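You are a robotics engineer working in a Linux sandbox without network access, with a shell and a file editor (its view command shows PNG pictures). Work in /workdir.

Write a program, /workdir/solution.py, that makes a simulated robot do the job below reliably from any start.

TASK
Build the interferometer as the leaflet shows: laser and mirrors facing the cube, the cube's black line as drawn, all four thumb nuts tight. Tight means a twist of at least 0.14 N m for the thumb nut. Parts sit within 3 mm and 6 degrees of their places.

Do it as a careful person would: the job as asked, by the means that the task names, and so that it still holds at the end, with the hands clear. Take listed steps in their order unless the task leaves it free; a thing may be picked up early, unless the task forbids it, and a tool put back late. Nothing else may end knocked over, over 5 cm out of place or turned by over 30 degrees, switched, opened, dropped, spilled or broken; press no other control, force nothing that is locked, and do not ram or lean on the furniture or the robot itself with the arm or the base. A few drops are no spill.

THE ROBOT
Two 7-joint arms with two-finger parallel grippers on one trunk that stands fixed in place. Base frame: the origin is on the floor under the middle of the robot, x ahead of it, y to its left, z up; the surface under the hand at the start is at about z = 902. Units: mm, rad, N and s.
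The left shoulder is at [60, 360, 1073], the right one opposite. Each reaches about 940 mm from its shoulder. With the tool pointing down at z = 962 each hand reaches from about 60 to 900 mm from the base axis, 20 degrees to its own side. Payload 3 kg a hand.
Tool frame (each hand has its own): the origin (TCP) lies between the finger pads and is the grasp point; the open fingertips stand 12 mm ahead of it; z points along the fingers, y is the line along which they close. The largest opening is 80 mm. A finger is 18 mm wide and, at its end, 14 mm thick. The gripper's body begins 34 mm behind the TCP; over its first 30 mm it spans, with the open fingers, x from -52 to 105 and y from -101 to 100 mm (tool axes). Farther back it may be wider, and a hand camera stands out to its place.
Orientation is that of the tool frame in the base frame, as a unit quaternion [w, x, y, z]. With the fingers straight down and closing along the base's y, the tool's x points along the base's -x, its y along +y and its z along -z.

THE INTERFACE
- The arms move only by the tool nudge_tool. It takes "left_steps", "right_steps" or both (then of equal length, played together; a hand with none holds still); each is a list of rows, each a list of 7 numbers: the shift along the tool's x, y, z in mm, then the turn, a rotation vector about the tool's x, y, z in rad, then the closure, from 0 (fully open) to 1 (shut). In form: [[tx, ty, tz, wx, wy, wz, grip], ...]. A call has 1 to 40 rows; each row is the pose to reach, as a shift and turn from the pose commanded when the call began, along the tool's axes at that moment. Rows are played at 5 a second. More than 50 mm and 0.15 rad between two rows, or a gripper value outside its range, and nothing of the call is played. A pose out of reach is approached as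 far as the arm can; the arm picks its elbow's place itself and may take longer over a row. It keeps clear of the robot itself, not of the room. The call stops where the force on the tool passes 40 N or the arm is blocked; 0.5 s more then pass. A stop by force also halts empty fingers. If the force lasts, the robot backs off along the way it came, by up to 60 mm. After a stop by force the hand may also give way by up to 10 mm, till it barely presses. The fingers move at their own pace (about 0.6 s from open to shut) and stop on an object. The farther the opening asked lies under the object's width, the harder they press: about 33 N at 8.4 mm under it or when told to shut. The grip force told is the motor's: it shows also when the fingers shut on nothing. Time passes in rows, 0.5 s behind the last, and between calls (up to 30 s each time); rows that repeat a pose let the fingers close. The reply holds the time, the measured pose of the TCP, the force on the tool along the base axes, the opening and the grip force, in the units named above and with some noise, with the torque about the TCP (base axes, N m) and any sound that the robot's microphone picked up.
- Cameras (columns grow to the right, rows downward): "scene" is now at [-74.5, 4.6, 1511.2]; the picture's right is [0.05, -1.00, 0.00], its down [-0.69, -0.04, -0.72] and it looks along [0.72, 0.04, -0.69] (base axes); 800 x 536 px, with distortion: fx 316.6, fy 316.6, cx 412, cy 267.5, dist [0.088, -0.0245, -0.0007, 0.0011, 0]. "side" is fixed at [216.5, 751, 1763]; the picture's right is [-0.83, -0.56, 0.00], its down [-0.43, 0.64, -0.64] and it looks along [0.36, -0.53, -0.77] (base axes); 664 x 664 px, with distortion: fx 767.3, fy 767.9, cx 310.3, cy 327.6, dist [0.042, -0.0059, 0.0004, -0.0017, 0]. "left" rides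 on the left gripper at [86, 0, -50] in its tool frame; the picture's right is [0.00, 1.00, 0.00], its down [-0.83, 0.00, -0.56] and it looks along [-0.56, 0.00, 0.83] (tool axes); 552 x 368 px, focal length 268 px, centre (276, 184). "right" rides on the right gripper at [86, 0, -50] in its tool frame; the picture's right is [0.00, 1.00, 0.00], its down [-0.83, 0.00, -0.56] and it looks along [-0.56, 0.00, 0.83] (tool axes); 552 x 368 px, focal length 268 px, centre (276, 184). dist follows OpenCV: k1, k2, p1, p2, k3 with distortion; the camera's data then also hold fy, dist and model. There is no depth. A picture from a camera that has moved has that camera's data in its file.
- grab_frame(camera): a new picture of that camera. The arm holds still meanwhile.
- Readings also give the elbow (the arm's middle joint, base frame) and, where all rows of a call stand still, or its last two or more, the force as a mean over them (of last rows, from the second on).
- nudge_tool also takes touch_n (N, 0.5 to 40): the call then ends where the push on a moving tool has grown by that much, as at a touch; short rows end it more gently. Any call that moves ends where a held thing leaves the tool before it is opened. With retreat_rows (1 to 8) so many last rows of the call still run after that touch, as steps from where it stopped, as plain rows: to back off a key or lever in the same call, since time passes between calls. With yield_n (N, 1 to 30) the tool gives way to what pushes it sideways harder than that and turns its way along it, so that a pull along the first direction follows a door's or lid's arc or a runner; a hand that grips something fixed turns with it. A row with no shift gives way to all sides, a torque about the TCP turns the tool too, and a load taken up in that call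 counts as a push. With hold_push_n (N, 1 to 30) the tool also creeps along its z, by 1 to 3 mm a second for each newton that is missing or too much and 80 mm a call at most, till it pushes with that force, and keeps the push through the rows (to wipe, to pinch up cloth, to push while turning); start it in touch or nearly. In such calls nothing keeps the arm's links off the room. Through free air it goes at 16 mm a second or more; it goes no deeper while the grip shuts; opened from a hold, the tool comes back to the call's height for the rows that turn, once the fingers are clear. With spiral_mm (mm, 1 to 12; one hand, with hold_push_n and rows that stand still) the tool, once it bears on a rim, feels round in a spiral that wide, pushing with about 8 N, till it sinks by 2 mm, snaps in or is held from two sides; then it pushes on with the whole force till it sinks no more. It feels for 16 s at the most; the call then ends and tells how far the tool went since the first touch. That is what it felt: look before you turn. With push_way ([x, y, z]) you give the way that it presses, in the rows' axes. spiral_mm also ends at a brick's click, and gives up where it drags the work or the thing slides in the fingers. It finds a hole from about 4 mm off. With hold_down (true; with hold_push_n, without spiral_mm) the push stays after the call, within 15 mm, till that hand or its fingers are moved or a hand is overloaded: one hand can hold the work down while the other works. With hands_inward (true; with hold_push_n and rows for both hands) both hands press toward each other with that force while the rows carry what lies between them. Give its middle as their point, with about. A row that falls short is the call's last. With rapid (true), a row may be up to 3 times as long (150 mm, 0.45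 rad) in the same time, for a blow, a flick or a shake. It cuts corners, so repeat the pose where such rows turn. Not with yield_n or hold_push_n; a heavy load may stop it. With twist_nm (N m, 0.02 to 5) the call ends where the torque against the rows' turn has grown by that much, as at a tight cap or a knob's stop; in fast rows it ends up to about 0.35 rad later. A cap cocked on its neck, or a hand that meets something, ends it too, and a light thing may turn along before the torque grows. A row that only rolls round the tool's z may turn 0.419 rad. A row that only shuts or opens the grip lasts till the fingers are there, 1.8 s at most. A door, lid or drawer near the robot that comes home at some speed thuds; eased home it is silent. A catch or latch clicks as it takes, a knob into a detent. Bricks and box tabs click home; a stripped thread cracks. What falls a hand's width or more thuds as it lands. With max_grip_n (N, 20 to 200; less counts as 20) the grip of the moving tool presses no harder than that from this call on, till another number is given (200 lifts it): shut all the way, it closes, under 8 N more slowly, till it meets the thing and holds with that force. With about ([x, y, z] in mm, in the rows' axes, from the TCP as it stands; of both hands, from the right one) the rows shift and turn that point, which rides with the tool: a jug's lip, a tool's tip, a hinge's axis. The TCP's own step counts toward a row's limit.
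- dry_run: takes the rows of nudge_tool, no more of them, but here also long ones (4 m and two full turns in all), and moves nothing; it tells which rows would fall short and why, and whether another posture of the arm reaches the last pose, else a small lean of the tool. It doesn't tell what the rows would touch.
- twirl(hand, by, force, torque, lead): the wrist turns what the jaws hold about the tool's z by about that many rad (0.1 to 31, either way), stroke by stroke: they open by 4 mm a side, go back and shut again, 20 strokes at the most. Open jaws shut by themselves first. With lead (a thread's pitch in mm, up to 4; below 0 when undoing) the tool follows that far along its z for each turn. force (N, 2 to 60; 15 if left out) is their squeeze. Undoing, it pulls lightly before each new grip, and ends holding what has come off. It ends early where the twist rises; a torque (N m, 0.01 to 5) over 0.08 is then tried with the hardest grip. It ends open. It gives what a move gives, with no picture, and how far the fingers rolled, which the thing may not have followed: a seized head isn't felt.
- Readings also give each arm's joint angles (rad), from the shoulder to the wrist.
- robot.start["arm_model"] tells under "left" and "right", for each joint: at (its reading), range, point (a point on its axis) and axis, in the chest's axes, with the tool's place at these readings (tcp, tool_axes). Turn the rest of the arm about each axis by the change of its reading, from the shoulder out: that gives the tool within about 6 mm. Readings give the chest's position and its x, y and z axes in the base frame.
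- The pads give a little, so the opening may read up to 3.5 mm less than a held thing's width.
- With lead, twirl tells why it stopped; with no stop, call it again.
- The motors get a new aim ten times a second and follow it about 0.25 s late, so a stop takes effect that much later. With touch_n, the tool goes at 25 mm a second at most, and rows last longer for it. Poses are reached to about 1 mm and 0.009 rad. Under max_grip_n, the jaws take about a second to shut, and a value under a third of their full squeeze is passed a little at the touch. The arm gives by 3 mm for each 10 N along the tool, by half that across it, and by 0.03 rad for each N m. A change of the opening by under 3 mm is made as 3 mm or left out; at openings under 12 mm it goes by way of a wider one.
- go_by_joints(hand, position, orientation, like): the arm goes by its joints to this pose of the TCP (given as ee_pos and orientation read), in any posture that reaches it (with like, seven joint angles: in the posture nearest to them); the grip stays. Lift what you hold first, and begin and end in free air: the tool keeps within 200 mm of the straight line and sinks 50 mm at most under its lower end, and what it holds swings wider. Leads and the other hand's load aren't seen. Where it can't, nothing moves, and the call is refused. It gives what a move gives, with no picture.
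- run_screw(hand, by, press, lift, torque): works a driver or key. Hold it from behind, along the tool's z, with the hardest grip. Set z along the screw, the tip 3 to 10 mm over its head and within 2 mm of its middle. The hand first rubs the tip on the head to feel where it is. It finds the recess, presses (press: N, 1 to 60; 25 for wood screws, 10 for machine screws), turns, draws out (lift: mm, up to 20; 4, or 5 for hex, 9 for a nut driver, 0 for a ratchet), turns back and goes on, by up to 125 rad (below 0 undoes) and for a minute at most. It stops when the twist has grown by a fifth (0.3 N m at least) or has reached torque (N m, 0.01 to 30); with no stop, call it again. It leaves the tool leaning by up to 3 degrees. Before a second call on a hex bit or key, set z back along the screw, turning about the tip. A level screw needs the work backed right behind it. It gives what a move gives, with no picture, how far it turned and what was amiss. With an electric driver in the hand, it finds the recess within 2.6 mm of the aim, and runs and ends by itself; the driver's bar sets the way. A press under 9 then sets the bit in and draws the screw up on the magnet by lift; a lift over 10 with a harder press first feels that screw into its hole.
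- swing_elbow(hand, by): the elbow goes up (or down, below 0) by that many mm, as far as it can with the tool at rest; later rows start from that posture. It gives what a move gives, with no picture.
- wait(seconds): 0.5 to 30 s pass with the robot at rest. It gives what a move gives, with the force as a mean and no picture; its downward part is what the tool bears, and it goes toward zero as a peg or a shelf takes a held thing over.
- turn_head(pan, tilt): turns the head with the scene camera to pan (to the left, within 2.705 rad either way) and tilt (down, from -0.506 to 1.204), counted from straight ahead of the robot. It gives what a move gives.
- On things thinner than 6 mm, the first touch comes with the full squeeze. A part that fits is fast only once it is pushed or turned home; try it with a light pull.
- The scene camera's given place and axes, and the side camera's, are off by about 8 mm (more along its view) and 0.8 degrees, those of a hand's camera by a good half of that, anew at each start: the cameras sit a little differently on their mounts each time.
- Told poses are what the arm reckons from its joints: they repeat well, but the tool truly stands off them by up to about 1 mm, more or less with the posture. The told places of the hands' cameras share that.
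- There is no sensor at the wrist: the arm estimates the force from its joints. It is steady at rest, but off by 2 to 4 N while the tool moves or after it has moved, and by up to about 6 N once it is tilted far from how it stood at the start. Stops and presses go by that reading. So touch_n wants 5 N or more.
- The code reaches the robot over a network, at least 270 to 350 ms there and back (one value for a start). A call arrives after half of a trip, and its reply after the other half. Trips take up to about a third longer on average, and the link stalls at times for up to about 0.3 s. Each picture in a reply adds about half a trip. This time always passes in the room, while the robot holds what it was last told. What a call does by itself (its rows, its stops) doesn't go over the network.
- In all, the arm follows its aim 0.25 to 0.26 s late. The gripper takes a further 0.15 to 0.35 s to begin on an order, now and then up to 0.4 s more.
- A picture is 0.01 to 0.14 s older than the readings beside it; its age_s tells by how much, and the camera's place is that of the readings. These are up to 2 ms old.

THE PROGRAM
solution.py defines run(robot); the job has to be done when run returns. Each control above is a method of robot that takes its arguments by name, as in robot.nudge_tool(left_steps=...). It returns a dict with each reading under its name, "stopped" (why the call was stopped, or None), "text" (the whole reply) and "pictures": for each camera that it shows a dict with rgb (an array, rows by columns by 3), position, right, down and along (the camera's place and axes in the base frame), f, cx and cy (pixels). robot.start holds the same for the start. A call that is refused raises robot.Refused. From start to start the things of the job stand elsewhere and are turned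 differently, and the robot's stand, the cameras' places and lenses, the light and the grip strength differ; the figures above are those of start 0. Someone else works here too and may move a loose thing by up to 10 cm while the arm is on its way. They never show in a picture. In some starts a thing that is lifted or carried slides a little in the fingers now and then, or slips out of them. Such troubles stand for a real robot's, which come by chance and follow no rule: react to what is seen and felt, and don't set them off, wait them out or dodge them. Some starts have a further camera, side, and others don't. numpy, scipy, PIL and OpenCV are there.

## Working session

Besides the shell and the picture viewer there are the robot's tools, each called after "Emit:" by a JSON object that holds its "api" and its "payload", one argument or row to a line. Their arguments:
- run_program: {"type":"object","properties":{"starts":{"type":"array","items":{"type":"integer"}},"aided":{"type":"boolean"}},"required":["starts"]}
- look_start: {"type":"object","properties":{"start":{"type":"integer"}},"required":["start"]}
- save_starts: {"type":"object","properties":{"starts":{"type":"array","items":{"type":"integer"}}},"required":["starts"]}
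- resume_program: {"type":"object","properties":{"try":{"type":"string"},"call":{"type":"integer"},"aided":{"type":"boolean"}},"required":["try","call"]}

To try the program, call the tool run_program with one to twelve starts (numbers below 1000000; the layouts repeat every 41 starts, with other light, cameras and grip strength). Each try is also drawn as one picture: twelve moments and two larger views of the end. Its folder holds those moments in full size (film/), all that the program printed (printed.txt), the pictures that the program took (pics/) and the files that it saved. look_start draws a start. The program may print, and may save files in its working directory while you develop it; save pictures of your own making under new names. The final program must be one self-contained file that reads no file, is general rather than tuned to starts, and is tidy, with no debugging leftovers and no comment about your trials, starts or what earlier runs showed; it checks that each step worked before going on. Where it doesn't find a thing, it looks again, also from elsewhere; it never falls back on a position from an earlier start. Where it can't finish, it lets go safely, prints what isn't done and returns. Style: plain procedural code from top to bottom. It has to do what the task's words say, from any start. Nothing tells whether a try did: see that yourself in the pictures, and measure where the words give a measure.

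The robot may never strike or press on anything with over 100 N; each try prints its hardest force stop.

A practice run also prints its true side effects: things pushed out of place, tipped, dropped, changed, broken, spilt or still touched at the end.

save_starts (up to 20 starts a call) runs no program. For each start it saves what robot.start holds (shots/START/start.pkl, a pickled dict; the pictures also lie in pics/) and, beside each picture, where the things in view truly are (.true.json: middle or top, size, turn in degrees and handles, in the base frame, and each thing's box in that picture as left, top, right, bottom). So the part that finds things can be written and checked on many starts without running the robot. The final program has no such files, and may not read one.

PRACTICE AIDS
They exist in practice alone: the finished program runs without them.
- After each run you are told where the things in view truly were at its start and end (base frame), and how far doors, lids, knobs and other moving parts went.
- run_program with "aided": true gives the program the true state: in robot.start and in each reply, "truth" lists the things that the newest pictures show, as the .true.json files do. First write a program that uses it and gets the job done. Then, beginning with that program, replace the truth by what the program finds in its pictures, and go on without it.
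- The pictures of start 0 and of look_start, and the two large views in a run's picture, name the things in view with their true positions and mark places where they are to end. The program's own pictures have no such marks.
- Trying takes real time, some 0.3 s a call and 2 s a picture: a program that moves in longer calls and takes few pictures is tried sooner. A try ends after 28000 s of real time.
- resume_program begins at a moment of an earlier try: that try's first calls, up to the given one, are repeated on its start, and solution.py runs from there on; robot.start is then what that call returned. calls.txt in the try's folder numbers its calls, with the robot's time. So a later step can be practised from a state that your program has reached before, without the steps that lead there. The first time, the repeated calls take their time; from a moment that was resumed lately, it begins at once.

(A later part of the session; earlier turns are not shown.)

```bash
cd /workdir; cat src/p5.py src/p6.py
```

```text
# Keeping clear of things

MAP_CORNER, MAP_SIZE = np.array([-520, -700]), (1150, 1450)
MARGINS = (1.5, 3, 5, 8, 14)


def skin(boxes, spacing):
    """Points on the faces of boxes."""
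    points = []
    for box in np.reshape(boxes, (-1, 3, 2)):
        block = grid(*[np.linspace(low, high, int((high - low) / spacing) + 2) for low, high in box]).reshape(-1, 3)
        points.append(block[(block[:, :, None] == box).any((1, 2))])
    return np.vstack(points)


HAND_BODY = np.vstack(
    [skin([(-23, 23, -103, 103, -60, -33), (-54, -23, -18, 18, -86, -45), (73, 114, -17, 17, -86, -46)], 8),
     skin([(-32, 32, -103, 103, -106, -68), (32, 73, -17, 17, -106, -68)], 14)]
    + [circle(2, (0, 0), 99, level, 30)[0] for level in range(-270, -119, 30)])
FINGER = skin([(-9.5, 9.5, 0, 15, -9, 12), (-11, 11, 3, 21, -21, -13), (-12, 12, 7, 28, -33, -25)], 5)


def hand_points(width):
    finger = FINGER + [0, width / 2, 0]
    return np.vstack([finger, finger * [1, -1, 1], HAND_BODY])


def within(area, x, y):
    return (x > area[0]) & (x < area[1]) & (y > area[2]) & (y < area[3])


def ground_level(x, y):
    """The height of table, mats and plate in the plate's frame."""
    on_mat = within(MAT_AREAS[0], x, y) | within(MAT_AREAS[1], x, y)
    return np.where(within(PLATE_AREA, x, y), 0., np.where(on_mat, MAT_LEVEL, TABLE_LEVEL))


def solids(*without):
    """Everything that stands on the bench as (model, pose) pairs."""
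    found = [(thing['model'], thing['pose']) for thing in world['things']
             if thing['pose'] is not None and not any(thing is other for other in without)]
    return found + ([(RACK, world['rack'])] if world['rack'] is not None else [])


def surroundings(*without):
    """Everything that can hide a part from a camera."""
    return solids(*without) + [(LEAFLET, world['leaflet'] @ LEAFLET_LEAN), (PLATE_BODY, world['plate'])]


def height_maps(*without):
    """For each margin, how high the hand has to stay above each place of the bench."""
    x, y = np.ogrid[:MAP_SIZE[0], :MAP_SIZE[1]]
    x, y = x + MAP_CORNER[0], y + MAP_CORNER[1]
    ground = ground_level(x, y).astype(np.float32)
    height = np.full(MAP_SIZE, -50, np.float32)
    for area, level in FURNITURE:
        height[within(area, x, y)] = level
    to_leaflet = inv(world['leaflet']) @ world['plate']
    behind, beside = [row[0] * x + row[1] * y + row[3] for row in to_leaflet[:2]]
    slope = np.minimum((behind + 1) * LEAFLET_LEAN[2, 2] / LEAFLET_LEAN[0, 2], 262) + TABLE_LEVEL
    height = np.where(within(LEAFLET_AREA, behind, beside), slope, height).astype(np.float32)
    for model, pose in solids(*without) + [(PLATE, world['plate'])]:
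        for piece in model['pieces']:
            points = carry(inv(world['plate']) @ pose, piece)
            cells = np.round(points[:, :2] - MAP_CORNER).astype(np.int32)
            low, high = np.clip([cells.min(0), cells.max(0) + 1], 0, MAP_SIZE)
            patch = height[low[0]:high[0], low[1]:high[1]]
            if patch.size:
                outline = cv2.convexHull(np.ascontiguousarray((cells - low)[:, ::-1], np.int32))
                covered = cv2.fillConvexPoly(np.zeros(patch.shape, np.uint8), outline, 1) > 0
                patch[covered] = np.maximum(patch[covered], points[:, 2].max())
    maps = []
    for margin in MARGINS:
        disc = cv2.getStructuringElement(cv2.MORPH_ELLIPSE, (2 * int(margin) + 1,) * 2)
        maps.append(np.maximum(cv2.dilate(height, disc) + margin * .7, cv2.dilate(ground, disc) + 2))
    return maps


def shortfalls(maps, poses, points):
    """For each height map and pose, how far points that ride with the pose reach below that map."""
    poses = (inv(world['plate']) @ np.reshape(poses, (-1, 4, 4))).astype(np.float32)
    found = []
    for some in np.array_split(poses, len(poses) * len(points) // 100000 + 1):
        moved = some[:, :3, :3] @ points.T.astype(np.float32) + some[:, :3, 3:]
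        row, column = [np.clip(moved[:, k] - int(MAP_CORNER[k]) + .5, 0, MAP_SIZE[k] - 1).astype(np.int32) for k in (0, 1)]
        cell = row * MAP_SIZE[1] + column
        found.append([(height.ravel()[cell] - moved[:, 2]).max(1) for height in maps])
    return np.hstack(found)


def clearance(maps, poses, points):
    """For each pose, the widest margin that points riding with it keep from everything (0 if they touch)."""
    poses = np.reshape(poses, (-1, 4, 4))
    hopeful = shortfalls(maps[:1], poses, points[::17])[0] < 0
    margins = np.zeros(len(poses))
    margins[hopeful] = (np.array(MARGINS)[:, None] * (shortfalls(maps, poses[hopeful], points) < 0)).max(0)
    return margins


def routes(hand, start, goal, stride):
    """Ways to the goal as poses: the straight one, and bent ones that draw the hand in or out at either end."""
    for pulls in itertools.product((0, 50, 120, 220, -70), repeat=2):
        stops = [start, goal]
        for end, pull in zip((start, goal), pulls):
            way = azimuth(hand, end[:3, 3])
            stops[-1:-1] = [upright(-pull * np.cos(way), -pull * np.sin(way), 0) @ end] * bool(pull)
        yield np.vstack([[start]] + [path(hand, a, b, stride) for a, b in zip(stops, stops[1:])])


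def travel(hand, goal, load=None):
    """Go to the goal over everything on the bench.

    A load is a held thing. It gets room to slide in the fingers, but so that a fall does little harm it is carried no
    higher than that and kept away from the placed parts.
    """
    start, points, stride = tool(hand), hand_points(opening(hand)), 15. if load else 32.
    built = np.reshape([thing['pose'][:2, 3] for thing in world['things'] if load and thing['step'] is not None], (-1, 2))
    if load:
        outline = carry(load['held'], load['model']['edges'][::2, :3])
        points = np.vstack([points, outline, outline - 22 * start[2, :3]])
    maps, least_room = height_maps(load), min(0, *posture(hand, np.array([start, goal]))[1]) - 3
    best = (np.inf, None)
    for route in routes(hand, start, goal, stride):
        index, heights = np.arange(len(route)), route[:, 2, 3]
        needed = heights + shortfalls(maps, route, points)
        lowest = np.where((index % index[-1] > 0) & bool(load), heights.min(), heights)
        exposed = (norm(route[:, None, :2, 3] - built, axis=2) < 65).any(1)
        for widest in range(len(MARGINS)):
            floor = np.maximum(needed[np.minimum(2 * np.minimum(index, index[::-1]), widest), index], lowest)
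            poses = route.copy()
            poses[:, 2, 3] = (floor - stride * np.maximum(abs(index[:, None] - index) - .5, 0)).max(1)
            cost = stride * (1 + (poses[:, 2, 3] - heights.min()) / 60 + 5 * exposed).sum() + 6000 / MARGINS[widest]
            if cost < best[0] and posture(hand, poses)[1].min() > least_room:
                best = (cost, poses)
    if best[1] is None:
        raise RuntimeError(f'no free way for the {hand} hand')
    poses = best[1]
    follow(hand, np.vstack([path(hand, start, poses[0], stride), poses[1:], path(hand, poses[-1], goal, stride)]))


def viewpoint(hand, target, distance, yaw, pitch, maps):
    """The free tool pose most like the wished one that has the target in the middle of the camera's picture.

    The yaw counts from the arm's own direction, the pitch from fingers straight down. Returns cost and pose.
    """
    changes = grid(np.arange(-12, 12) * np.pi / 12, np.arange(-.6, .85, .1) - pitch, [1, .85, 1.2]).reshape(-1, 3)
    heading = azimuth(hand, target) + yaw
    poses = np.array([frame(turn([0, 0, heading + a]) @ turn([0, -pitch - b, 0]) @ DOWN) for a, b, _ in changes])
    aims = carry(world['mount'][hand], np.outer(changes[:, 2] * distance, [0, -.1, 1]))
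    poses[:, :3, 3] = target - (poses[:, :3, :3] @ aims[:, :, None])[:, :, 0]
    cost = .5 * abs(changes[:, 0]) + abs(changes[:, 1]) + 2 * abs(changes[:, 2] - 1)
    order = [k for k in np.argsort(cost) if posture(hand, poses[k])[1] > 5 and leaves_room(hand, poses[k])]
    for k in order:
        eye = (poses[k] @ world['mount'][hand])[:3, 3]
        to_leaflet = inv(world['leaflet'] @ LEAFLET_LEAN)
        hidden = blocked(LEAFLET, carry(to_leaflet, target[None]), carry(to_leaflet, eye))[0]
        if not hidden and clearance(maps, poses[k], hand_points(80))[0] >= MARGINS[-1]:
            return cost[k], poses[k]
    return np.inf, None


def leaves_room(hand, poses):
    """Whether the hand and wrist at tool poses stay on their side of the other, parked arm."""
    other = other_hand(hand)
    way = azimuth(other, parking(other)[:3, 3])
    across = side_of(hand) * np.array([-np.sin(way), np.cos(way), 0])
    distance = (poses[..., :3, 3] - world['arms'][other][0]) @ across
    return np.minimum(distance + 40, distance - 250 * poses[..., :3, 2] @ across) > 240


def park(hand):
    if norm(tool(hand)[:3, 3] - parking(hand)[:3, 3]) > 20:
        travel(hand, parking(hand))
        arrange_elbow(hand, [parking(hand)], .3)


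def look(hand, target, distance, yaw=0., pitch=-.2):
    """Take a picture of a place with the empty hand. Returns a list with the view, empty if there is none to be had."""
    pose = viewpoint(hand, target, distance, yaw, pitch, height_maps())[1]
    if pose is None:
        return []
    park(other_hand(hand))
    if world['closure'][hand] > 0:
        set_jaws(hand, 80)
    travel(hand, pose)
    return [snapshot(hand)]


# Planning how to take a part and where to put it

OPEN_TO_TAKE, OPEN_TO_LEAVE = 14, 8
LEANS = (0., -.22, .22, -.45, .45, -.7, .7)
PAD = grid(np.linspace(-8, 8, 9), [1], np.linspace(-5, 11, 9)).reshape(-1, 3)


def pad_places(model, axis, box, reach):
    """Places for the middle of the pads: all over a grip, and where the fingertips just clear the ground on any side."""
    ranges = []
    for k, (low, high) in enumerate(box):
        count = 0 if k == axis else int(np.ceil((high - low - 4) / 20))
        values = list((low + high) / 2 + np.arange(-count, count + 1) * (high - low - 4) / max(2 * count, 1))
        for value in (model['corners'][:, k].min() + reach[k], model['corners'][:, k].max() - reach[k]):
            values += [value] * bool(k != axis and low - 8 < value < high + 8)
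        ranges.append(values)
    return grid(*ranges).reshape(-1, 3)


def holds(model):
    """The ways to hold a part: tool poses in its frame, the widths gripped, and how insecure each way is."""
    if 'holds' not in model:
        found = []
        for (axis, box), side, angle in itertools.product(model['grips'], (1, -1), np.radians(np.arange(0, 360, 7.5))):
            box = np.reshape(box, (3, 2))
            width, across = box[axis, 1] - box[axis, 0], side * EYE[axis]
            along = turn(angle * across) @ -EYE[axis - 1]
            rotation = np.c_[np.cross(across, along), across, along]
            hand, pads = hand_points(width + 2) @ rotation.T, [PAD * [1, way * (width / 2 - 2), 1] @ rotation.T for way in (1, -1)]
            for centre in pad_places(model, axis, box, 2.6 + 9 * abs(along) + 9.5 * abs(rotation[:, 0])):
                origin = centre - 3 * along
                contact = min(inside(model, pad + origin).mean() for pad in pads)
                near = hand[norm(hand + origin - model['middle'], axis=1) < model['radius'] + 1] if contact > .1 else None
                if near is not None and not inside(model, near + origin, .5).any():
                    lever = norm(np.cross(across, model.get('meets', centre_of_mass(model)) - centre))
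                    found.append((frame(rotation, origin), width, .06 / contact + .3 * (1 - contact) + .008 * lever))
        model['holds'] = [np.array(column) for column in zip(*found)]
    return model['holds']


def tipped(model, pose, tools, lean):
    """Tool poses that hold a resting part tipped over the edge of its foot, and whether it falls back from there."""
    corners, centre = carry(pose, model['corners']), carry(pose, centre_of_mass(model))
    feet = corners[corners[:, 2] < corners[:, 2].min() + 1]
    way = np.sign(lean) * unit(np.cross(tools[:, :3, 1], UP))
    pivot = feet[(way @ feet.T).argmax(1)]
    tips = np.tile(frame(), (len(tools), 1, 1))
    tips[:, :3, :3] = Rotation.from_rotvec(abs(lean) * np.cross(UP, way)).as_matrix()
    tips[:, :3, 3] = pivot - dot(tips[:, :3, :3], pivot[:, None])[..., 0]
    tips[:, 2, 3] = corners[:, 2].min() - (tips[:, 2, :3] @ corners.T).min(1)
    return tips @ tools, np.arctan2(dot(pivot - centre, way)[:, 0], centre[2] - pivot[:, 2]) > abs(lean) + .1


def hold_costs(hand, model, pose, maps, slack, tilt_cost, lean=0., skew=0.):
    """For each hold, what it costs with the part at this pose, and which of the part's look-alike poses suits it best.

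    With a lean, hand and part are tipped by that angle about the line along which the fingers close. With a skew,
    the hand is turned by that angle about the vertical, and the part follows as the fingers close.
    """
    tools, widths, _ = holds(model)
    alike = np.array([pose @ upright(0, 0, 0, 2 * np.pi * k / model['turns']) for k in range(model['turns'])])
    costs = np.full((len(alike), len(tools)), np.inf)
    i, k = np.nonzero((alike[:, 2, :3] @ tools[:, :3, 2].T < -np.cos(1.35 + abs(lean))) & (abs(alike[:, 2, :3] @ tools[:, :3, 1].T) < .42))
    poses = alike[i] @ tools[k]
    if lean and len(poses):
        poses, falls_back = tipped(model, pose, poses, lean)
        i, k, poses = [values[falls_back & (poses[:, 2, 2] < -np.cos(1.35))] for values in (i, k, poses)]
    poses[:, :3, :3] = turn([0, 0, skew]) @ poses[:, :3, :3]
    roll, room = posture(hand, poses)
    room = np.minimum(room, posture(hand, raised(poses, 80))[1]) * leaves_room(hand, poses)
    margin = np.zeros(len(poses))
    for width in set(widths[k]):
        chosen = (room > 0) & (widths[k] == width)
        margin[chosen] = clearance(maps, poses[chosen], hand_points(min(width + slack, 80)))
    cost = tilt_cost * np.arccos(np.clip(-poses[:, 2, 2], -1, 1)) + 1 / np.maximum(margin, 1) + .3 * np.maximum(1 - room / 25, 0)
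    cost += .03 * abs(roll) + 2 * abs(lean)
    for failed in world['failures'][hand]:
        cost += .4 * (norm((poses - failed)[:, :3] * [100, 100, 100, 1], axis=(1, 2)) < 50)
    costs[i, k] = np.where(margin > 0, cost, np.inf)
    return costs.min(0), alike, costs.argmin(0)


def steadiness(model, rest):
    """The angle by which a resting part can be tipped before it falls over."""
    corners = (model['corners'] - centre_of_mass(model)) @ rest.T
    feet = corners[corners[:, 2] < corners[:, 2].min() + 1]
    return np.arctan2((feet @ circle(2, (0, 0), 1, 0, 16)[0].T).max(0).min(), -corners[:, 2].min())


def free_spots(model, maps, near):
    """A few places of flat ground with room round them, near a point and where both hands reach."""
    local = grid(np.arange(-320, 180, 15), np.arange(-420, 480, 15), [0]).reshape(-1, 3)
    local[:, 2] = ground_level(local[:, 0], local[:, 1])
    ring = np.vstack([circle(2, (0, 0), share * model['radius'] + 4, 0, 16)[0] for share in (.3, .6, .9)])
    around = local[:, None] + ring
    flat = (ground_level(around[..., 0], around[..., 1]) == local[:, 2:]).all(1)
    spots = carry(world['plate'], local[flat])
    poses = [frame(EYE, spot) for spot in spots]
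    free = clearance(maps, poses, 1.4 * ring + 5 * UP) >= MARGINS[-1]
    crowding = sum(clearance(maps, poses, circle(2, (0, 0), radius, 16, 40)[0]) < MARGINS[-1] for radius in (60, 85, 110))
    chosen = []
    for wish in [near] + list(carry(world['plate'], [(-200, 25, 0), (-100, 300, 0), (-100, -250, 0), (-150, 170, 0), (-150, -120, 0)])):
        cost = np.where(free, norm(spots - wish, axis=1) + 45 * crowding, np.inf)
        if free.any():
            chosen.append(spots[cost.argmin()])
            free &= norm(spots - chosen[-1], axis=1) > 70
    return chosen


def stages(thing, maps, any_way_up):
    """Poses in which a thing can be set down on the way."""
    model, found = thing['model'], []
    spots = free_spots(model, maps, carry(thing['pose'], model['middle']))
    for rest in rests(model) if any_way_up else [EYE]:
        yaws = np.arange(0, 2 * np.pi / (model['turns'] if abs(rest[2, 2]) > .99 else 1), np.pi / 4)
        if steadiness(model, rest) > .2 and rest[2, 2] > thing['pose'][2, 2] - .5:
            found += [resting(model, turn([0, 0, yaw]) @ rest, spot) for spot in spots for yaw in yaws]
    return found


def plan_move(thing, target, skew=0., leans=(0.,), without=()):
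    """Plan to bring a thing to its target, or else the first of several moves that get it there.

    With no target, any other place will do. Things can be left out, to see whether they are in the way.
    """
    model, maps = thing['model'], height_maps(thing, *without)
    tools, widths, insecure = holds(model)
    taking = {hand: hold_costs(hand, model, thing['pose'], maps, OPEN_TO_TAKE, .5, skew=skew) for hand in HANDS}
    ends = [(hand, None, 0., hold_costs(hand, model, target, maps, OPEN_TO_LEAVE, 1.5)) for hand in HANDS if target is not None]
    direct = min([(taking[hand][0] + leaving[0] + insecure).min() for hand, _, _, leaving in ends], default=np.inf)
    ideal = min([(leaving[0] + insecure).min() for *_, leaving in ends], default=0)
    places = []
    if direct > ideal + 1.1 and min(taking[hand][0].min() for hand in HANDS) < np.inf:
        places = stages(thing, maps, len(leans) > 1)
    for (n, pose), hand, lean in itertools.product(enumerate(places), HANDS, leans):
        ends.append((hand, n, lean, hold_costs(hand, model, pose, maps, OPEN_TO_TAKE, .5, lean)))
    to_go = {n: np.inf if target is not None else 300 / (1 + norm((pose - thing['pose'])[:2, 3])) for n, pose in enumerate(places)}
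    to_go[None] = 0.
    for _ in range(4):
        onward = {hand: np.min([leaving[0] + to_go[n] for by, n, _, leaving in ends if by == hand] + [insecure + np.inf], 0) for hand in HANDS}
        for hand, n, lean, again in ends:
            if n is not None and not lean:
                to_go[n] = min(to_go[n], (again[0] + insecure + onward[hand]).min())
    best = dict(cost=np.inf)
    for hand, n, lean, leaving in ends:
        cost = taking[hand][0] + insecure + leaving[0] + to_go[n]
        k = cost.argmin()
        if cost[k] < best['cost']:
            start, end = [alike[choice[k]] for _, alike, choice in (taking[hand], leaving)]
            best = dict(cost=cost[k], hand=hand, thing=thing, hold=tools[k], width=widths[k], start=start, end=end,
                        lean=lean, skew=skew, final=n is None)
    return best


def plan_step(kind, target):
    """The next move towards having a part of this kind at the target. If need be, a part in the way is moved first."""
    loose = [thing for thing in world['things'] if thing['step'] is None and thing['pose'] is not None]
    wanted = [thing for thing in loose if thing['kind'] == kind]
    standing = [thing for thing in wanted if thing['pose'][2, 2] > .9]
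    for things, skews, leans in ((standing, [0.], LEANS[:1]), (wanted, [0.], LEANS[:3]), (wanted, [0.], LEANS), (wanted, [-.2, .2, -.4, .4], LEANS)):
        plans = [plan_move(thing, target, skew, leans) for thing in things for skew in skews]
        if min([plan['cost'] for plan in plans], default=np.inf) < np.inf:
            return min(plans, key=lambda plan: plan['cost'])
    options = []
    for thing in wanted:
        near = [other for other in loose if 0 < norm((thing['pose'] - other['pose'])[:2, 3]) < 190]
        if near and plan_move(thing, target, 0., LEANS, near)['cost'] < np.inf:
            options += [(min(plan_move(thing, target, 0., LEANS, [other])['cost'], 99) + norm((thing['pose'] - other['pose'])[:2, 3]) / 100, other)
                        for other in near]
    for _, other in sorted(options, key=lambda option: option[0]):
        plan = plan_move(other, None)
        if plan['cost'] < np.inf:
            return plan
    for thing in wanted:
        forget(thing, thing['pose'][:3, 3])
    raise LookupError(f'no {kind} can be taken')


def plan_set_down(plan):
    """Change a plan so that the thing that is held goes to a free spot."""
    hand, thing, model = plan['hand'], plan['thing'], plan['thing']['model']
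    maps, options = height_maps(thing), []
    for spot, yaw in itertools.product(free_spots(model, maps, tool(hand)[:3, 3]), np.arange(12) * np.pi / 6):
        for pose in (plan['end'], plan['start']):
            end = resting(model, turn([0, 0, yaw]) @ pose[:3, :3], spot)
            goal = end @ inv(thing['held'])
            if posture(hand, raised(goal, 80))[1] > 0 and clearance(maps, goal, hand_points(plan['width'] + OPEN_TO_LEAVE))[0]:
                options.append((norm(goal - tool(hand)) + 300 * (1 - end[2, 2]) + 30 * abs(posture(hand, goal)[0]), end))
    return dict(plan, final=False, lean=0., end=min(options, key=lambda option: option[0])[1] if options else plan['start'])
```

```bash
cd /workdir; cat src/p7.py
```

```text
# Finding the plate and the parts

def fit_plate(hand, views, rise):
    """Fit the plate's place and the hand camera's seat together. Returns the share of plate edges that match."""
    result = fit([(PLATE, world['plate'], world['plate'], spread(20, rise, .004, .05))], views, (16, 12, 8, 5, 3, 2, 2),
                 wobble=ARM_WOBBLE / 2, mount=spread(7, 7, .008, .008))
    if result['support'][0] > .7:
        world['plate'] = result['poses'][0]
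        world['mount'][hand] = world['mount'][hand] @ result['mount']
        for view in views:
            view['camera'] = view['tool'] @ world['mount'][hand]
    return result['support'][0]


def fit_leaflet(views):
    """Find the leaflet's place. Returns the share of its edges that match."""
    shifts = grid(np.arange(-24, 49, 3.), np.arange(-72, 73, 3.), [0]).reshape(-1, 3)
    poses = [world['plate'] @ BEHIND_PLATE @ upright(0, 0, 0, yaw) for yaw in np.arange(-.12, .121, .015)]
    scores = np.array([edge_scores(LEAFLET, pose @ LEAFLET_LEAN, shifts, views) for pose in poses])
    i, j = np.unravel_index(scores.argmax(), scores.shape)
    pose = upright(*shifts[j]) @ poses[i]
    result = fit([(LEAFLET, pose @ LEAFLET_LEAN, pose, spread(4, .5, .001, .02))], views, (4, 3, 2))
    world['leaflet'] = result['poses'][0] @ inv(LEAFLET_LEAN)
    return result['support'][0]


def log_colour(rgb):
    logs = np.log(rgb.astype(np.float32) + 4)
    return np.stack([np.log(rgb.mean(-1) + 4), logs[..., 0] - logs[..., 1], logs[..., 1] - logs[..., 2]], -1).astype(np.float32)


def table_brightness(view):
    """How bright the black table is in a picture, judged from whatever ground it shows."""
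    if 'table' not in view:
        local = grid(np.arange(*WORK_AREA[:2], 9.), np.arange(*WORK_AREA[2:], 9.), [0]).reshape(-1, 3)
        local[:, 2] = ground_level(local[:, 0], local[:, 1])
        local = local[unhidden(view, carry(world['plate'], local))]
        pixel = project(view, carry(inv(view['camera']) @ world['plate'], local))
        grey = log_colour(sample(view['rgb'], pixel[None]))[0, :, 0] if len(local) else np.log([60.])
        view['table'] = np.median(grey - 1.2 * (local[:, 2] > TABLE_LEVEL)) if len(local) else grey[0]
    return view['table']


def has_colour(name, colours):
    """How well log colours (brightness counted from the table's) fit a named colour, from 0 to 1."""
    low, high = np.array(COLOURS[name]).T
    return np.clip(.5 + np.minimum(colours - low, high - colours) / [.3, .06, .08], 0, 1).min(-1)


def colour_share(model, pose, views, others=()):
    """The share of the model's body that has its colour in the views."""
    points = grid(*[np.linspace(a + 1.5, b - 1.5, 7) for a, b in zip(model['corners'].min(0), model['corners'].max(0))])
    points = carry(pose, points.reshape(-1, 3)[inside(model, points.reshape(-1, 3), -1.)])
    shares = [[0.]]
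    for view in views:
        pixel = project(view, carry(inv(view['camera']), points[unhidden(view, points, others)]))
        if len(pixel):
            colours = log_colour(sample(view['rgb'], pixel[None]))[0] - [table_brightness(view), 0, 0]
            shares.append(has_colour(model['colour'], colours))
    return np.concatenate(shares).mean()


def find_blobs(views, others=()):
    """Places where the ground looks covered by something unknown, the clearest first: (strength, place, colours)."""
    step = 3.
    local = grid(np.arange(*WORK_AREA[:2], step), np.arange(*WORK_AREA[2:], step), [0])[:, :, 0]
    local[..., 2] = level = ground_level(local[..., 0], local[..., 1])
    points = carry(world['plate'], local)
    patch = np.ones((3, 3), np.uint8)
    plain = cv2.dilate(level, patch, iterations=2) == cv2.erode(level, patch, iterations=2)
    plain &= ~within(np.add(LEAFLET_AREA, [-9, 25, -6, 6]), *np.moveaxis(carry(inv(world['leaflet']), points), 2, 0)[:2])
    heat, weights, looks = np.zeros(level.shape), np.zeros(level.shape), []
    for view in views:
        shown = unhidden(view, points.reshape(-1, 3), others).reshape(level.shape)
        shown = cv2.erode(shown.astype(np.uint8), patch, iterations=2) > 0
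        top = sample(cv2.GaussianBlur(view['rgb'], (0, 0), 1), project(view, carry(inv(view['camera']), points)))
        colours = log_colour(np.where(level[..., None] == MAT_LEVEL, top, cv2.medianBlur(top, 5)))
        unlike = np.zeros(level.shape)
        for ground in (TABLE_LEVEL, MAT_LEVEL, 0):
            region = shown & plain & (level == ground)
            if region.sum() < 100:
                continue
            usual = np.median(colours[region], 0)
            for tolerance in (.45, .25):
                trust = (region * np.exp(-(((colours - usual) / [tolerance, .06, .08]) ** 2).sum(2))).astype(np.float32)
                smooth = cv2.blur(np.dstack([colours * trust[..., None], trust]), (35, 35))
                usual = (smooth[..., :3] + .01 * usual) / (smooth[..., 3:] + .01)
            unlike[region] = norm((colours - usual) / [.3 if ground == MAT_LEVEL else .45, .12, .16], axis=2)[region]
        sight = view['camera'][:3, 3] - points
        weight = shown * plain * np.exp(-(norm(sight, axis=2) / 400) ** 2) * (sight[..., 2] > .4 * norm(sight, axis=2))
        heat += weight * np.minimum(unlike, 1.5) ** 2
        weights += weight
        looks.append((weight, colours - [table_brightness(view), 0, 0]))
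    heat = cv2.GaussianBlur(heat, (0, 0), 2) / (cv2.GaussianBlur(weights, (0, 0), 2) + .1)
    blobs = []
    for i, j in np.argwhere((heat == cv2.dilate(heat, np.ones((11, 11)))) & (heat > .3) & (weights > 0)):
        shares = {name: sum(weight[i, j] * has_colour(name, colours[i, j]) for weight, colours in looks) / weights[i, j]
                  for name in COLOURS}
        blobs.append((heat[i, j], points[i, j], shares))
    return sorted(blobs, key=lambda blob: -blob[0])


def edge_maps(view):
    """For eight directions, how clearly the picture has an edge across that direction near each pixel."""
    if 'edge maps' not in view:
        smooth = cv2.GaussianBlur(view['image'], (0, 0), .8)
        dx, dy = cv2.Sobel(smooth, -1, 1, 0) / 8, cv2.Sobel(smooth, -1, 0, 1) / 8
        slopes = np.array([norm(dx * np.cos(a) + dy * np.sin(a), axis=2) for a in np.arange(8) * np.pi / 8], np.float32)
        clear = np.maximum(slopes - 1.5 * np.roll(slopes, 4, 0), 0)
        layers = [cv2.GaussianBlur(cv2.dilate(layer / (layer + 3), np.ones((3, 3))), (0, 0), 1) for layer in clear]
        view['edge maps'] = np.array([layer - .5 * cv2.blur(layer, (21, 21)) for layer in layers], np.float16)
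    return view['edge maps']


def edge_scores(model, pose, shifts, views, others=()):
    """How well the model's edges meet edges in the views at each of the shifts from a pose."""
    total, count = np.zeros(len(shifts)), 20
    for view in views:
        rows = visible_edges(model, pose, view, others)
        rows = rows[::len(rows) // 80 + 1]
        to_camera = inv(view['camera'])
        normal = edge_pixels(rows, to_camera @ pose, view)[1]
        layer = np.round(np.arctan2(normal[:, 1], normal[:, 0]) * 8 / np.pi).astype(int) % 8
        pixel = project(view, carry(to_camera @ pose, rows[:, :3]) + (shifts @ to_camera[:3, :3].T)[:, None])
        column, row = [np.clip(pixel[..., k] + .5, 0, view['rgb'].shape[1 - k] - 1).astype(int) for k in (0, 1)]
        total += edge_maps(view)[layer, row, column].sum(1, dtype=float)
        count += len(rows)
    return total / count


def rests(model):
    """The rotations in which a part can lie on flat ground, upright first."""
    if 'rests' not in model:
        hull, centre, downs = ConvexHull(model['corners']), centre_of_mass(model), [-UP]
        for *normal, offset in hull.equations:
            foot = centre - np.multiply(normal, np.dot(normal, centre) + offset)
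            alike = [turn([0, 0, k * 2 * np.pi / model['turns']]) @ normal for k in range(model['turns'])]
            if (hull.equations[:, :3] @ foot + hull.equations[:, 3]).max() < 1e-6 and np.inner(alike, downs).max() < .98:
                downs.append(np.array(normal))
        model['rests'] = [turn(swing(down, -UP)) for down in downs]
    return model['rests']


def resting(model, rotation, place):
    """The pose of a turned model that stands on the ground with its middle over a place."""
    pose = frame(rotation, place - rotation @ model['middle'])
    local = carry(inv(world['plate']) @ pose, model['corners'])
    ground = ground_level(*carry(inv(world['plate']), place)[:2])
    return raised(pose, ground - local[:, 2].min())


def loose_body(model, pose, shift=4., rise=1., tilt=.04):
    middle = carry(pose, model['middle'])
    pivot = upright(middle[0], middle[1], carry(pose, model['corners'])[:, 2].min())
    return model, pose, pivot, spread(shift, rise, tilt, .15)


def nearest_views(views, place, count=4):
    shown = [view for view in views if unhidden(view, place + grid([-15, 15], [-15, 15], [15]).reshape(-1, 3)).sum() > 2]
    return sorted(shown, key=lambda view: norm(view['camera'][:3, 3] - place))[:count]


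def tumble(model, tries, views, others):
    """Let the best of the tried poses breed tipped and shifted ones, for a part that leans on something."""
    dice, shifts = np.random.default_rng(0), grid(*[np.arange(-7.5, 8, 2.5)] * 3).reshape(-1, 3)
    for width in (.3, .3, .2, .12, .07):
        tries = sorted(tries, key=lambda item: -item[0])
        parents = []
        for _, pose in tries:
            if len(parents) < 100 * width and all(norm((pose - other)[:3] * [1, 1, 1, .03]) > width for other in parents):
                parents.append(pose)
        for pose in parents * 12:
            child = pose @ frame(EYE, model['middle']) @ frame(turn(dice.normal(0, width, 3))) @ frame(EYE, -model['middle'])
            scores = edge_scores(model, child, shifts, views, others)
            tries.append((scores.max(), frame(EYE, shifts[scores.argmax()]) @ child))
    return tries


def search(model, place, views, rotations, others=(), leaning=False):
    """The best pose of a model that rests near a place in one of the rotations. Returns its score and the pose."""
    span = 9 + .8 * model['radius']
    shifts = grid(*[np.arange(-span, span + 1, 3.)] * 2, [0, 9] if leaning else [0]).reshape(-1, 3)
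    shifts = shifts[norm(shifts, axis=1) < span]
    tries = []
    for rotation in rotations:
        period = 2 * np.pi / (model.get('turns', 1) if abs(rotation[2, 2]) > .99 else 1)
        for yaw in np.arange(0, period, min(4.5 / model['radius'], .27)):
            pose = resting(model, turn([0, 0, yaw]) @ rotation, place)
            scores = edge_scores(model, pose, shifts, views, others)
            shift = shifts[scores.argmax()]
            tries.append((scores.max(), frame(EYE, shift) @ pose if leaning else resting(model, pose[:3, :3], place + shift)))
    if leaning:
        tries = tumble(model, tries, views, others)
    best = (0., None)
    for _, pose in sorted(tries, key=lambda item: -item[0])[:3 + len(rotations)]:
        result = fit([loose_body(model, pose, 4., 4., .15) if leaning else loose_body(model, pose)], views, (4, 3, 2), others)
        score = result['support'][0]
        if 'colour' in model:
            score *= min(.4 + colour_share(model, result['poses'][0], views, others), 1)
        if score > best[0]:
            best = (score, result['poses'][0])
    return best


def right_way_round(model, pose, views, others):
    """Of the poses that give a part the same outline, the one whose marks and rims the views bear out best."""
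    options = []
    for rotation in Rotation.create_group('O').as_matrix():
        flip = frame(rotation, model['middle'] - rotation @ model['middle'])
        if norm(carry(flip, model['corners'])[:, None] - model['corners'], axis=2).min(1).max() < 1.5:
            evidence = .1 * (pose @ flip)[2, 2]
            for view in views:
                rows = visible_edges(model, pose @ flip, view, others)
                rows = rows[rows[:, 12] == FLAT]
                if len(rows):
                    offset, strength = match_edges(view, *edge_pixels(rows, inv(view['camera']) @ pose @ flip, view), rows[:, 12] == LINE, 2)
                    evidence += (strength ** 2 / (strength ** 2 + 36) * (abs(offset) < 1.2) - .35).sum()
            options.append((evidence, pose @ flip))
    note('  ways', np.array(sorted(o[0] for o in options)).round())  # DEV
    return max(options, key=lambda option: option[0])[1]


def add_rack(views, place):
    """Look near a place for the rack with the cells that haven't been taken from it."""
    cells = [thing for thing in world['things'] if thing['slot'] is not None]
    filled = make_model([RACK_BOX] + [(cell['slot'] - 4.5, cell['slot'] + 4.5, -20, 20, 20, 58) for cell in cells], spacing=3.)
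    score, pose = search(filled, place, views, [EYE], surroundings())
    if score < .5 or not cells:
        return
    options = []
    for rack in (pose, pose @ upright(0, 0, 0, np.pi)):
        poses = [rack @ upright(cell['slot'], 0, RACK_FLOOR) for cell in cells]
        options.append((min(colour_share(cell['model'], at, views, [(RACK, rack)]) for cell, at in zip(cells, poses)), rack, poses))
    share, rack, poses = max(options, key=lambda option: option[0])
    note('rack', score, share)  # DEV
    if share > .15:
        world['rack'] = rack
        for cell, at in zip(cells, poses):
            cell['pose'] = at


def placed(number):
    """The thing that has been put into the place of a step, if any."""
    return next((thing for thing in world['things'] if thing['step'] == number), None)


def missing(kind):
    return [thing for thing in world['things'] if thing['kind'] == kind and thing['pose'] is None]


def is_taken(points):
    """Whether a known thing stands on most of the points."""
    return any(inside(model, carry(inv(pose), points), 3.).mean() > .25 for model, pose in solids())


def accept(score, kind, pose, views):
    """Give a pose to a missing thing of this kind, unless another thing stands there."""
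    model = MODELS[kind]
    if missing(kind) and not is_taken(carry(pose, model['edges'][:, :3])):
        if model.get('marked'):
            pose = right_way_round(model, pose, views, surroundings())
        note('  found', kind, score, tw(inv(world['plate']) @ pose))  # DEV
        keep('found', views[0], [(model, pose)])  # DEV
        missing(kind)[0]['pose'] = pose


def forget(thing, place):
    thing.update({'pose': None, 'held': None, 'step': None, 'sought': False, 'last place': np.r_[place[:2], world['plate'][2, 3]]})


def is_gone(model, pose, views):
    """Whether views that ought to show a body well show none of it."""
    others = [other for other in surroundings() if other[1] is not pose]
    result = fit([loose_body(model, pose, 2.)], nearest_views(views, carry(pose, model['middle']) + 20 * UP), (3, 2), others)
    note('  review', model.get('colour'), result['support'][0], result['seen'][0])  # DEV
    return result['seen'][0] > 100 and result['support'][0] < .35


def review(views, place):
    """Forget the places of the rack and of loose things near a place if the views don't bear them out."""
    if world['rack'] is not None and norm(world['rack'][:3, 3] - place) < 150 and is_gone(RACK, world['rack'], views):
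        world['rack'] = None
        for thing in world['things']:
            if thing['slot'] is not None:
                forget(thing, place)
    for thing in world['things']:
        pose = thing['pose']
        if pose is not None and thing['step'] is None and norm(pose[:3, 3] - place) < 150 and is_gone(thing['model'], pose, views):
            forget(thing, pose[:3, 3])


def search_target(thing, views):
    """Look whether a lost thing has come to rest in or on a place of the plate that is meant for it."""
    model, guesses = thing['model'], []
    for number, (kind, place, depth, _) in enumerate(STEPS):
        target = world['plate'] @ place
        if kind == thing['kind'] and placed(number) is None and norm((target[:3, 3] - thing['last place'])[:2]) < 70 and views:
            cameras = fit([(PLATE, world['plate'], world['plate'], FIXED)], views, (4, 3, 2), solids(), 2 * ARM_WOBBLE)['cameras']
            views = [dict(view, camera=camera) for view, camera in zip(views, cameras)]
            for height, tilt in itertools.product(np.arange(0, depth + 1, 4), (.02, .15)):
                result = fit([loose_body(model, raised(target, height), 2., 3., tilt)], views, (6, 4, 3, 2), surroundings(), STEADY)
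                share = colour_share(model, result['poses'][0], views, surroundings())
                guesses.append((result['support'][0] * min(.4 + share, 1) - .3 * tilt, result['poses'][0]))
    score, pose = max(guesses, key=lambda guess: guess[0], default=(0, None))
    if guesses: note('  at target', score, tw(inv(target) @ pose))  # DEV
    if score > .62:
        thing['pose'] = right_way_round(model, pose, views, surroundings()) if model.get('marked') else pose


def guesses_at(blob, views, manner):
    """Guesses (score, kind, pose, views) at which missing thing is standing, lying or leaning at a blob."""
    _, place, shares = blob
    near, guesses = nearest_views(views, place), []
    if world['rack'] is None and shares['red'] + shares['blue'] > .1:
        add_rack(near, place)
    coloured = max(shares[name] for name in ('red', 'blue', 'orange', 'brass', 'green')) > .5
    for kind, model in MODELS.items():
        likely = shares[model['colour']] > .15 or (model['colour'] in ('white', 'slate') and not coloured)
        if likely and missing(kind) and not is_taken(place + grid([0], [0], [3, 8])[0, 0]):
            score, pose = search(model, place, near, [EYE] if manner == 'standing' else rests(model), surroundings(), manner == 'leaning')
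            guesses.append((score - .04 * (manner == 'leaning'), kind, pose, near))
    return sorted(guesses, key=lambda guess: -guess[0])


def identify(views, lost_at=None):
    """Search the views for the things whose places aren't known. What isn't found standing, or was lost, may lie any way up."""
    blobs = find_blobs(views, surroundings())
    if lost_at is not None:
        blobs = sorted(blobs, key=lambda blob: norm(blob[1] - lost_at) / 150 - blob[0])[:12]
    doubtful, promising = [], []
    for manner, sure in (('standing', .66), ('lying', .72), ('leaning', .72))[lost_at is not None:]:
        if manner == 'leaning':
            blobs = [blob for _, blob in sorted(promising, key=lambda item: -item[0])[:4]]
        for blob in blobs:
            guesses = guesses_at(blob, views, manner)
            if guesses and guesses[0][0] > sure:
                accept(*guesses[0])
            elif guesses and manner != 'standing':
                doubtful += guesses
                promising.append((guesses[0][0] + .1 * blob[0], blob))
    for guess in sorted(doubtful, key=lambda guess: -guess[0]):
        if guess[0] > .48:
            accept(*guess)
```

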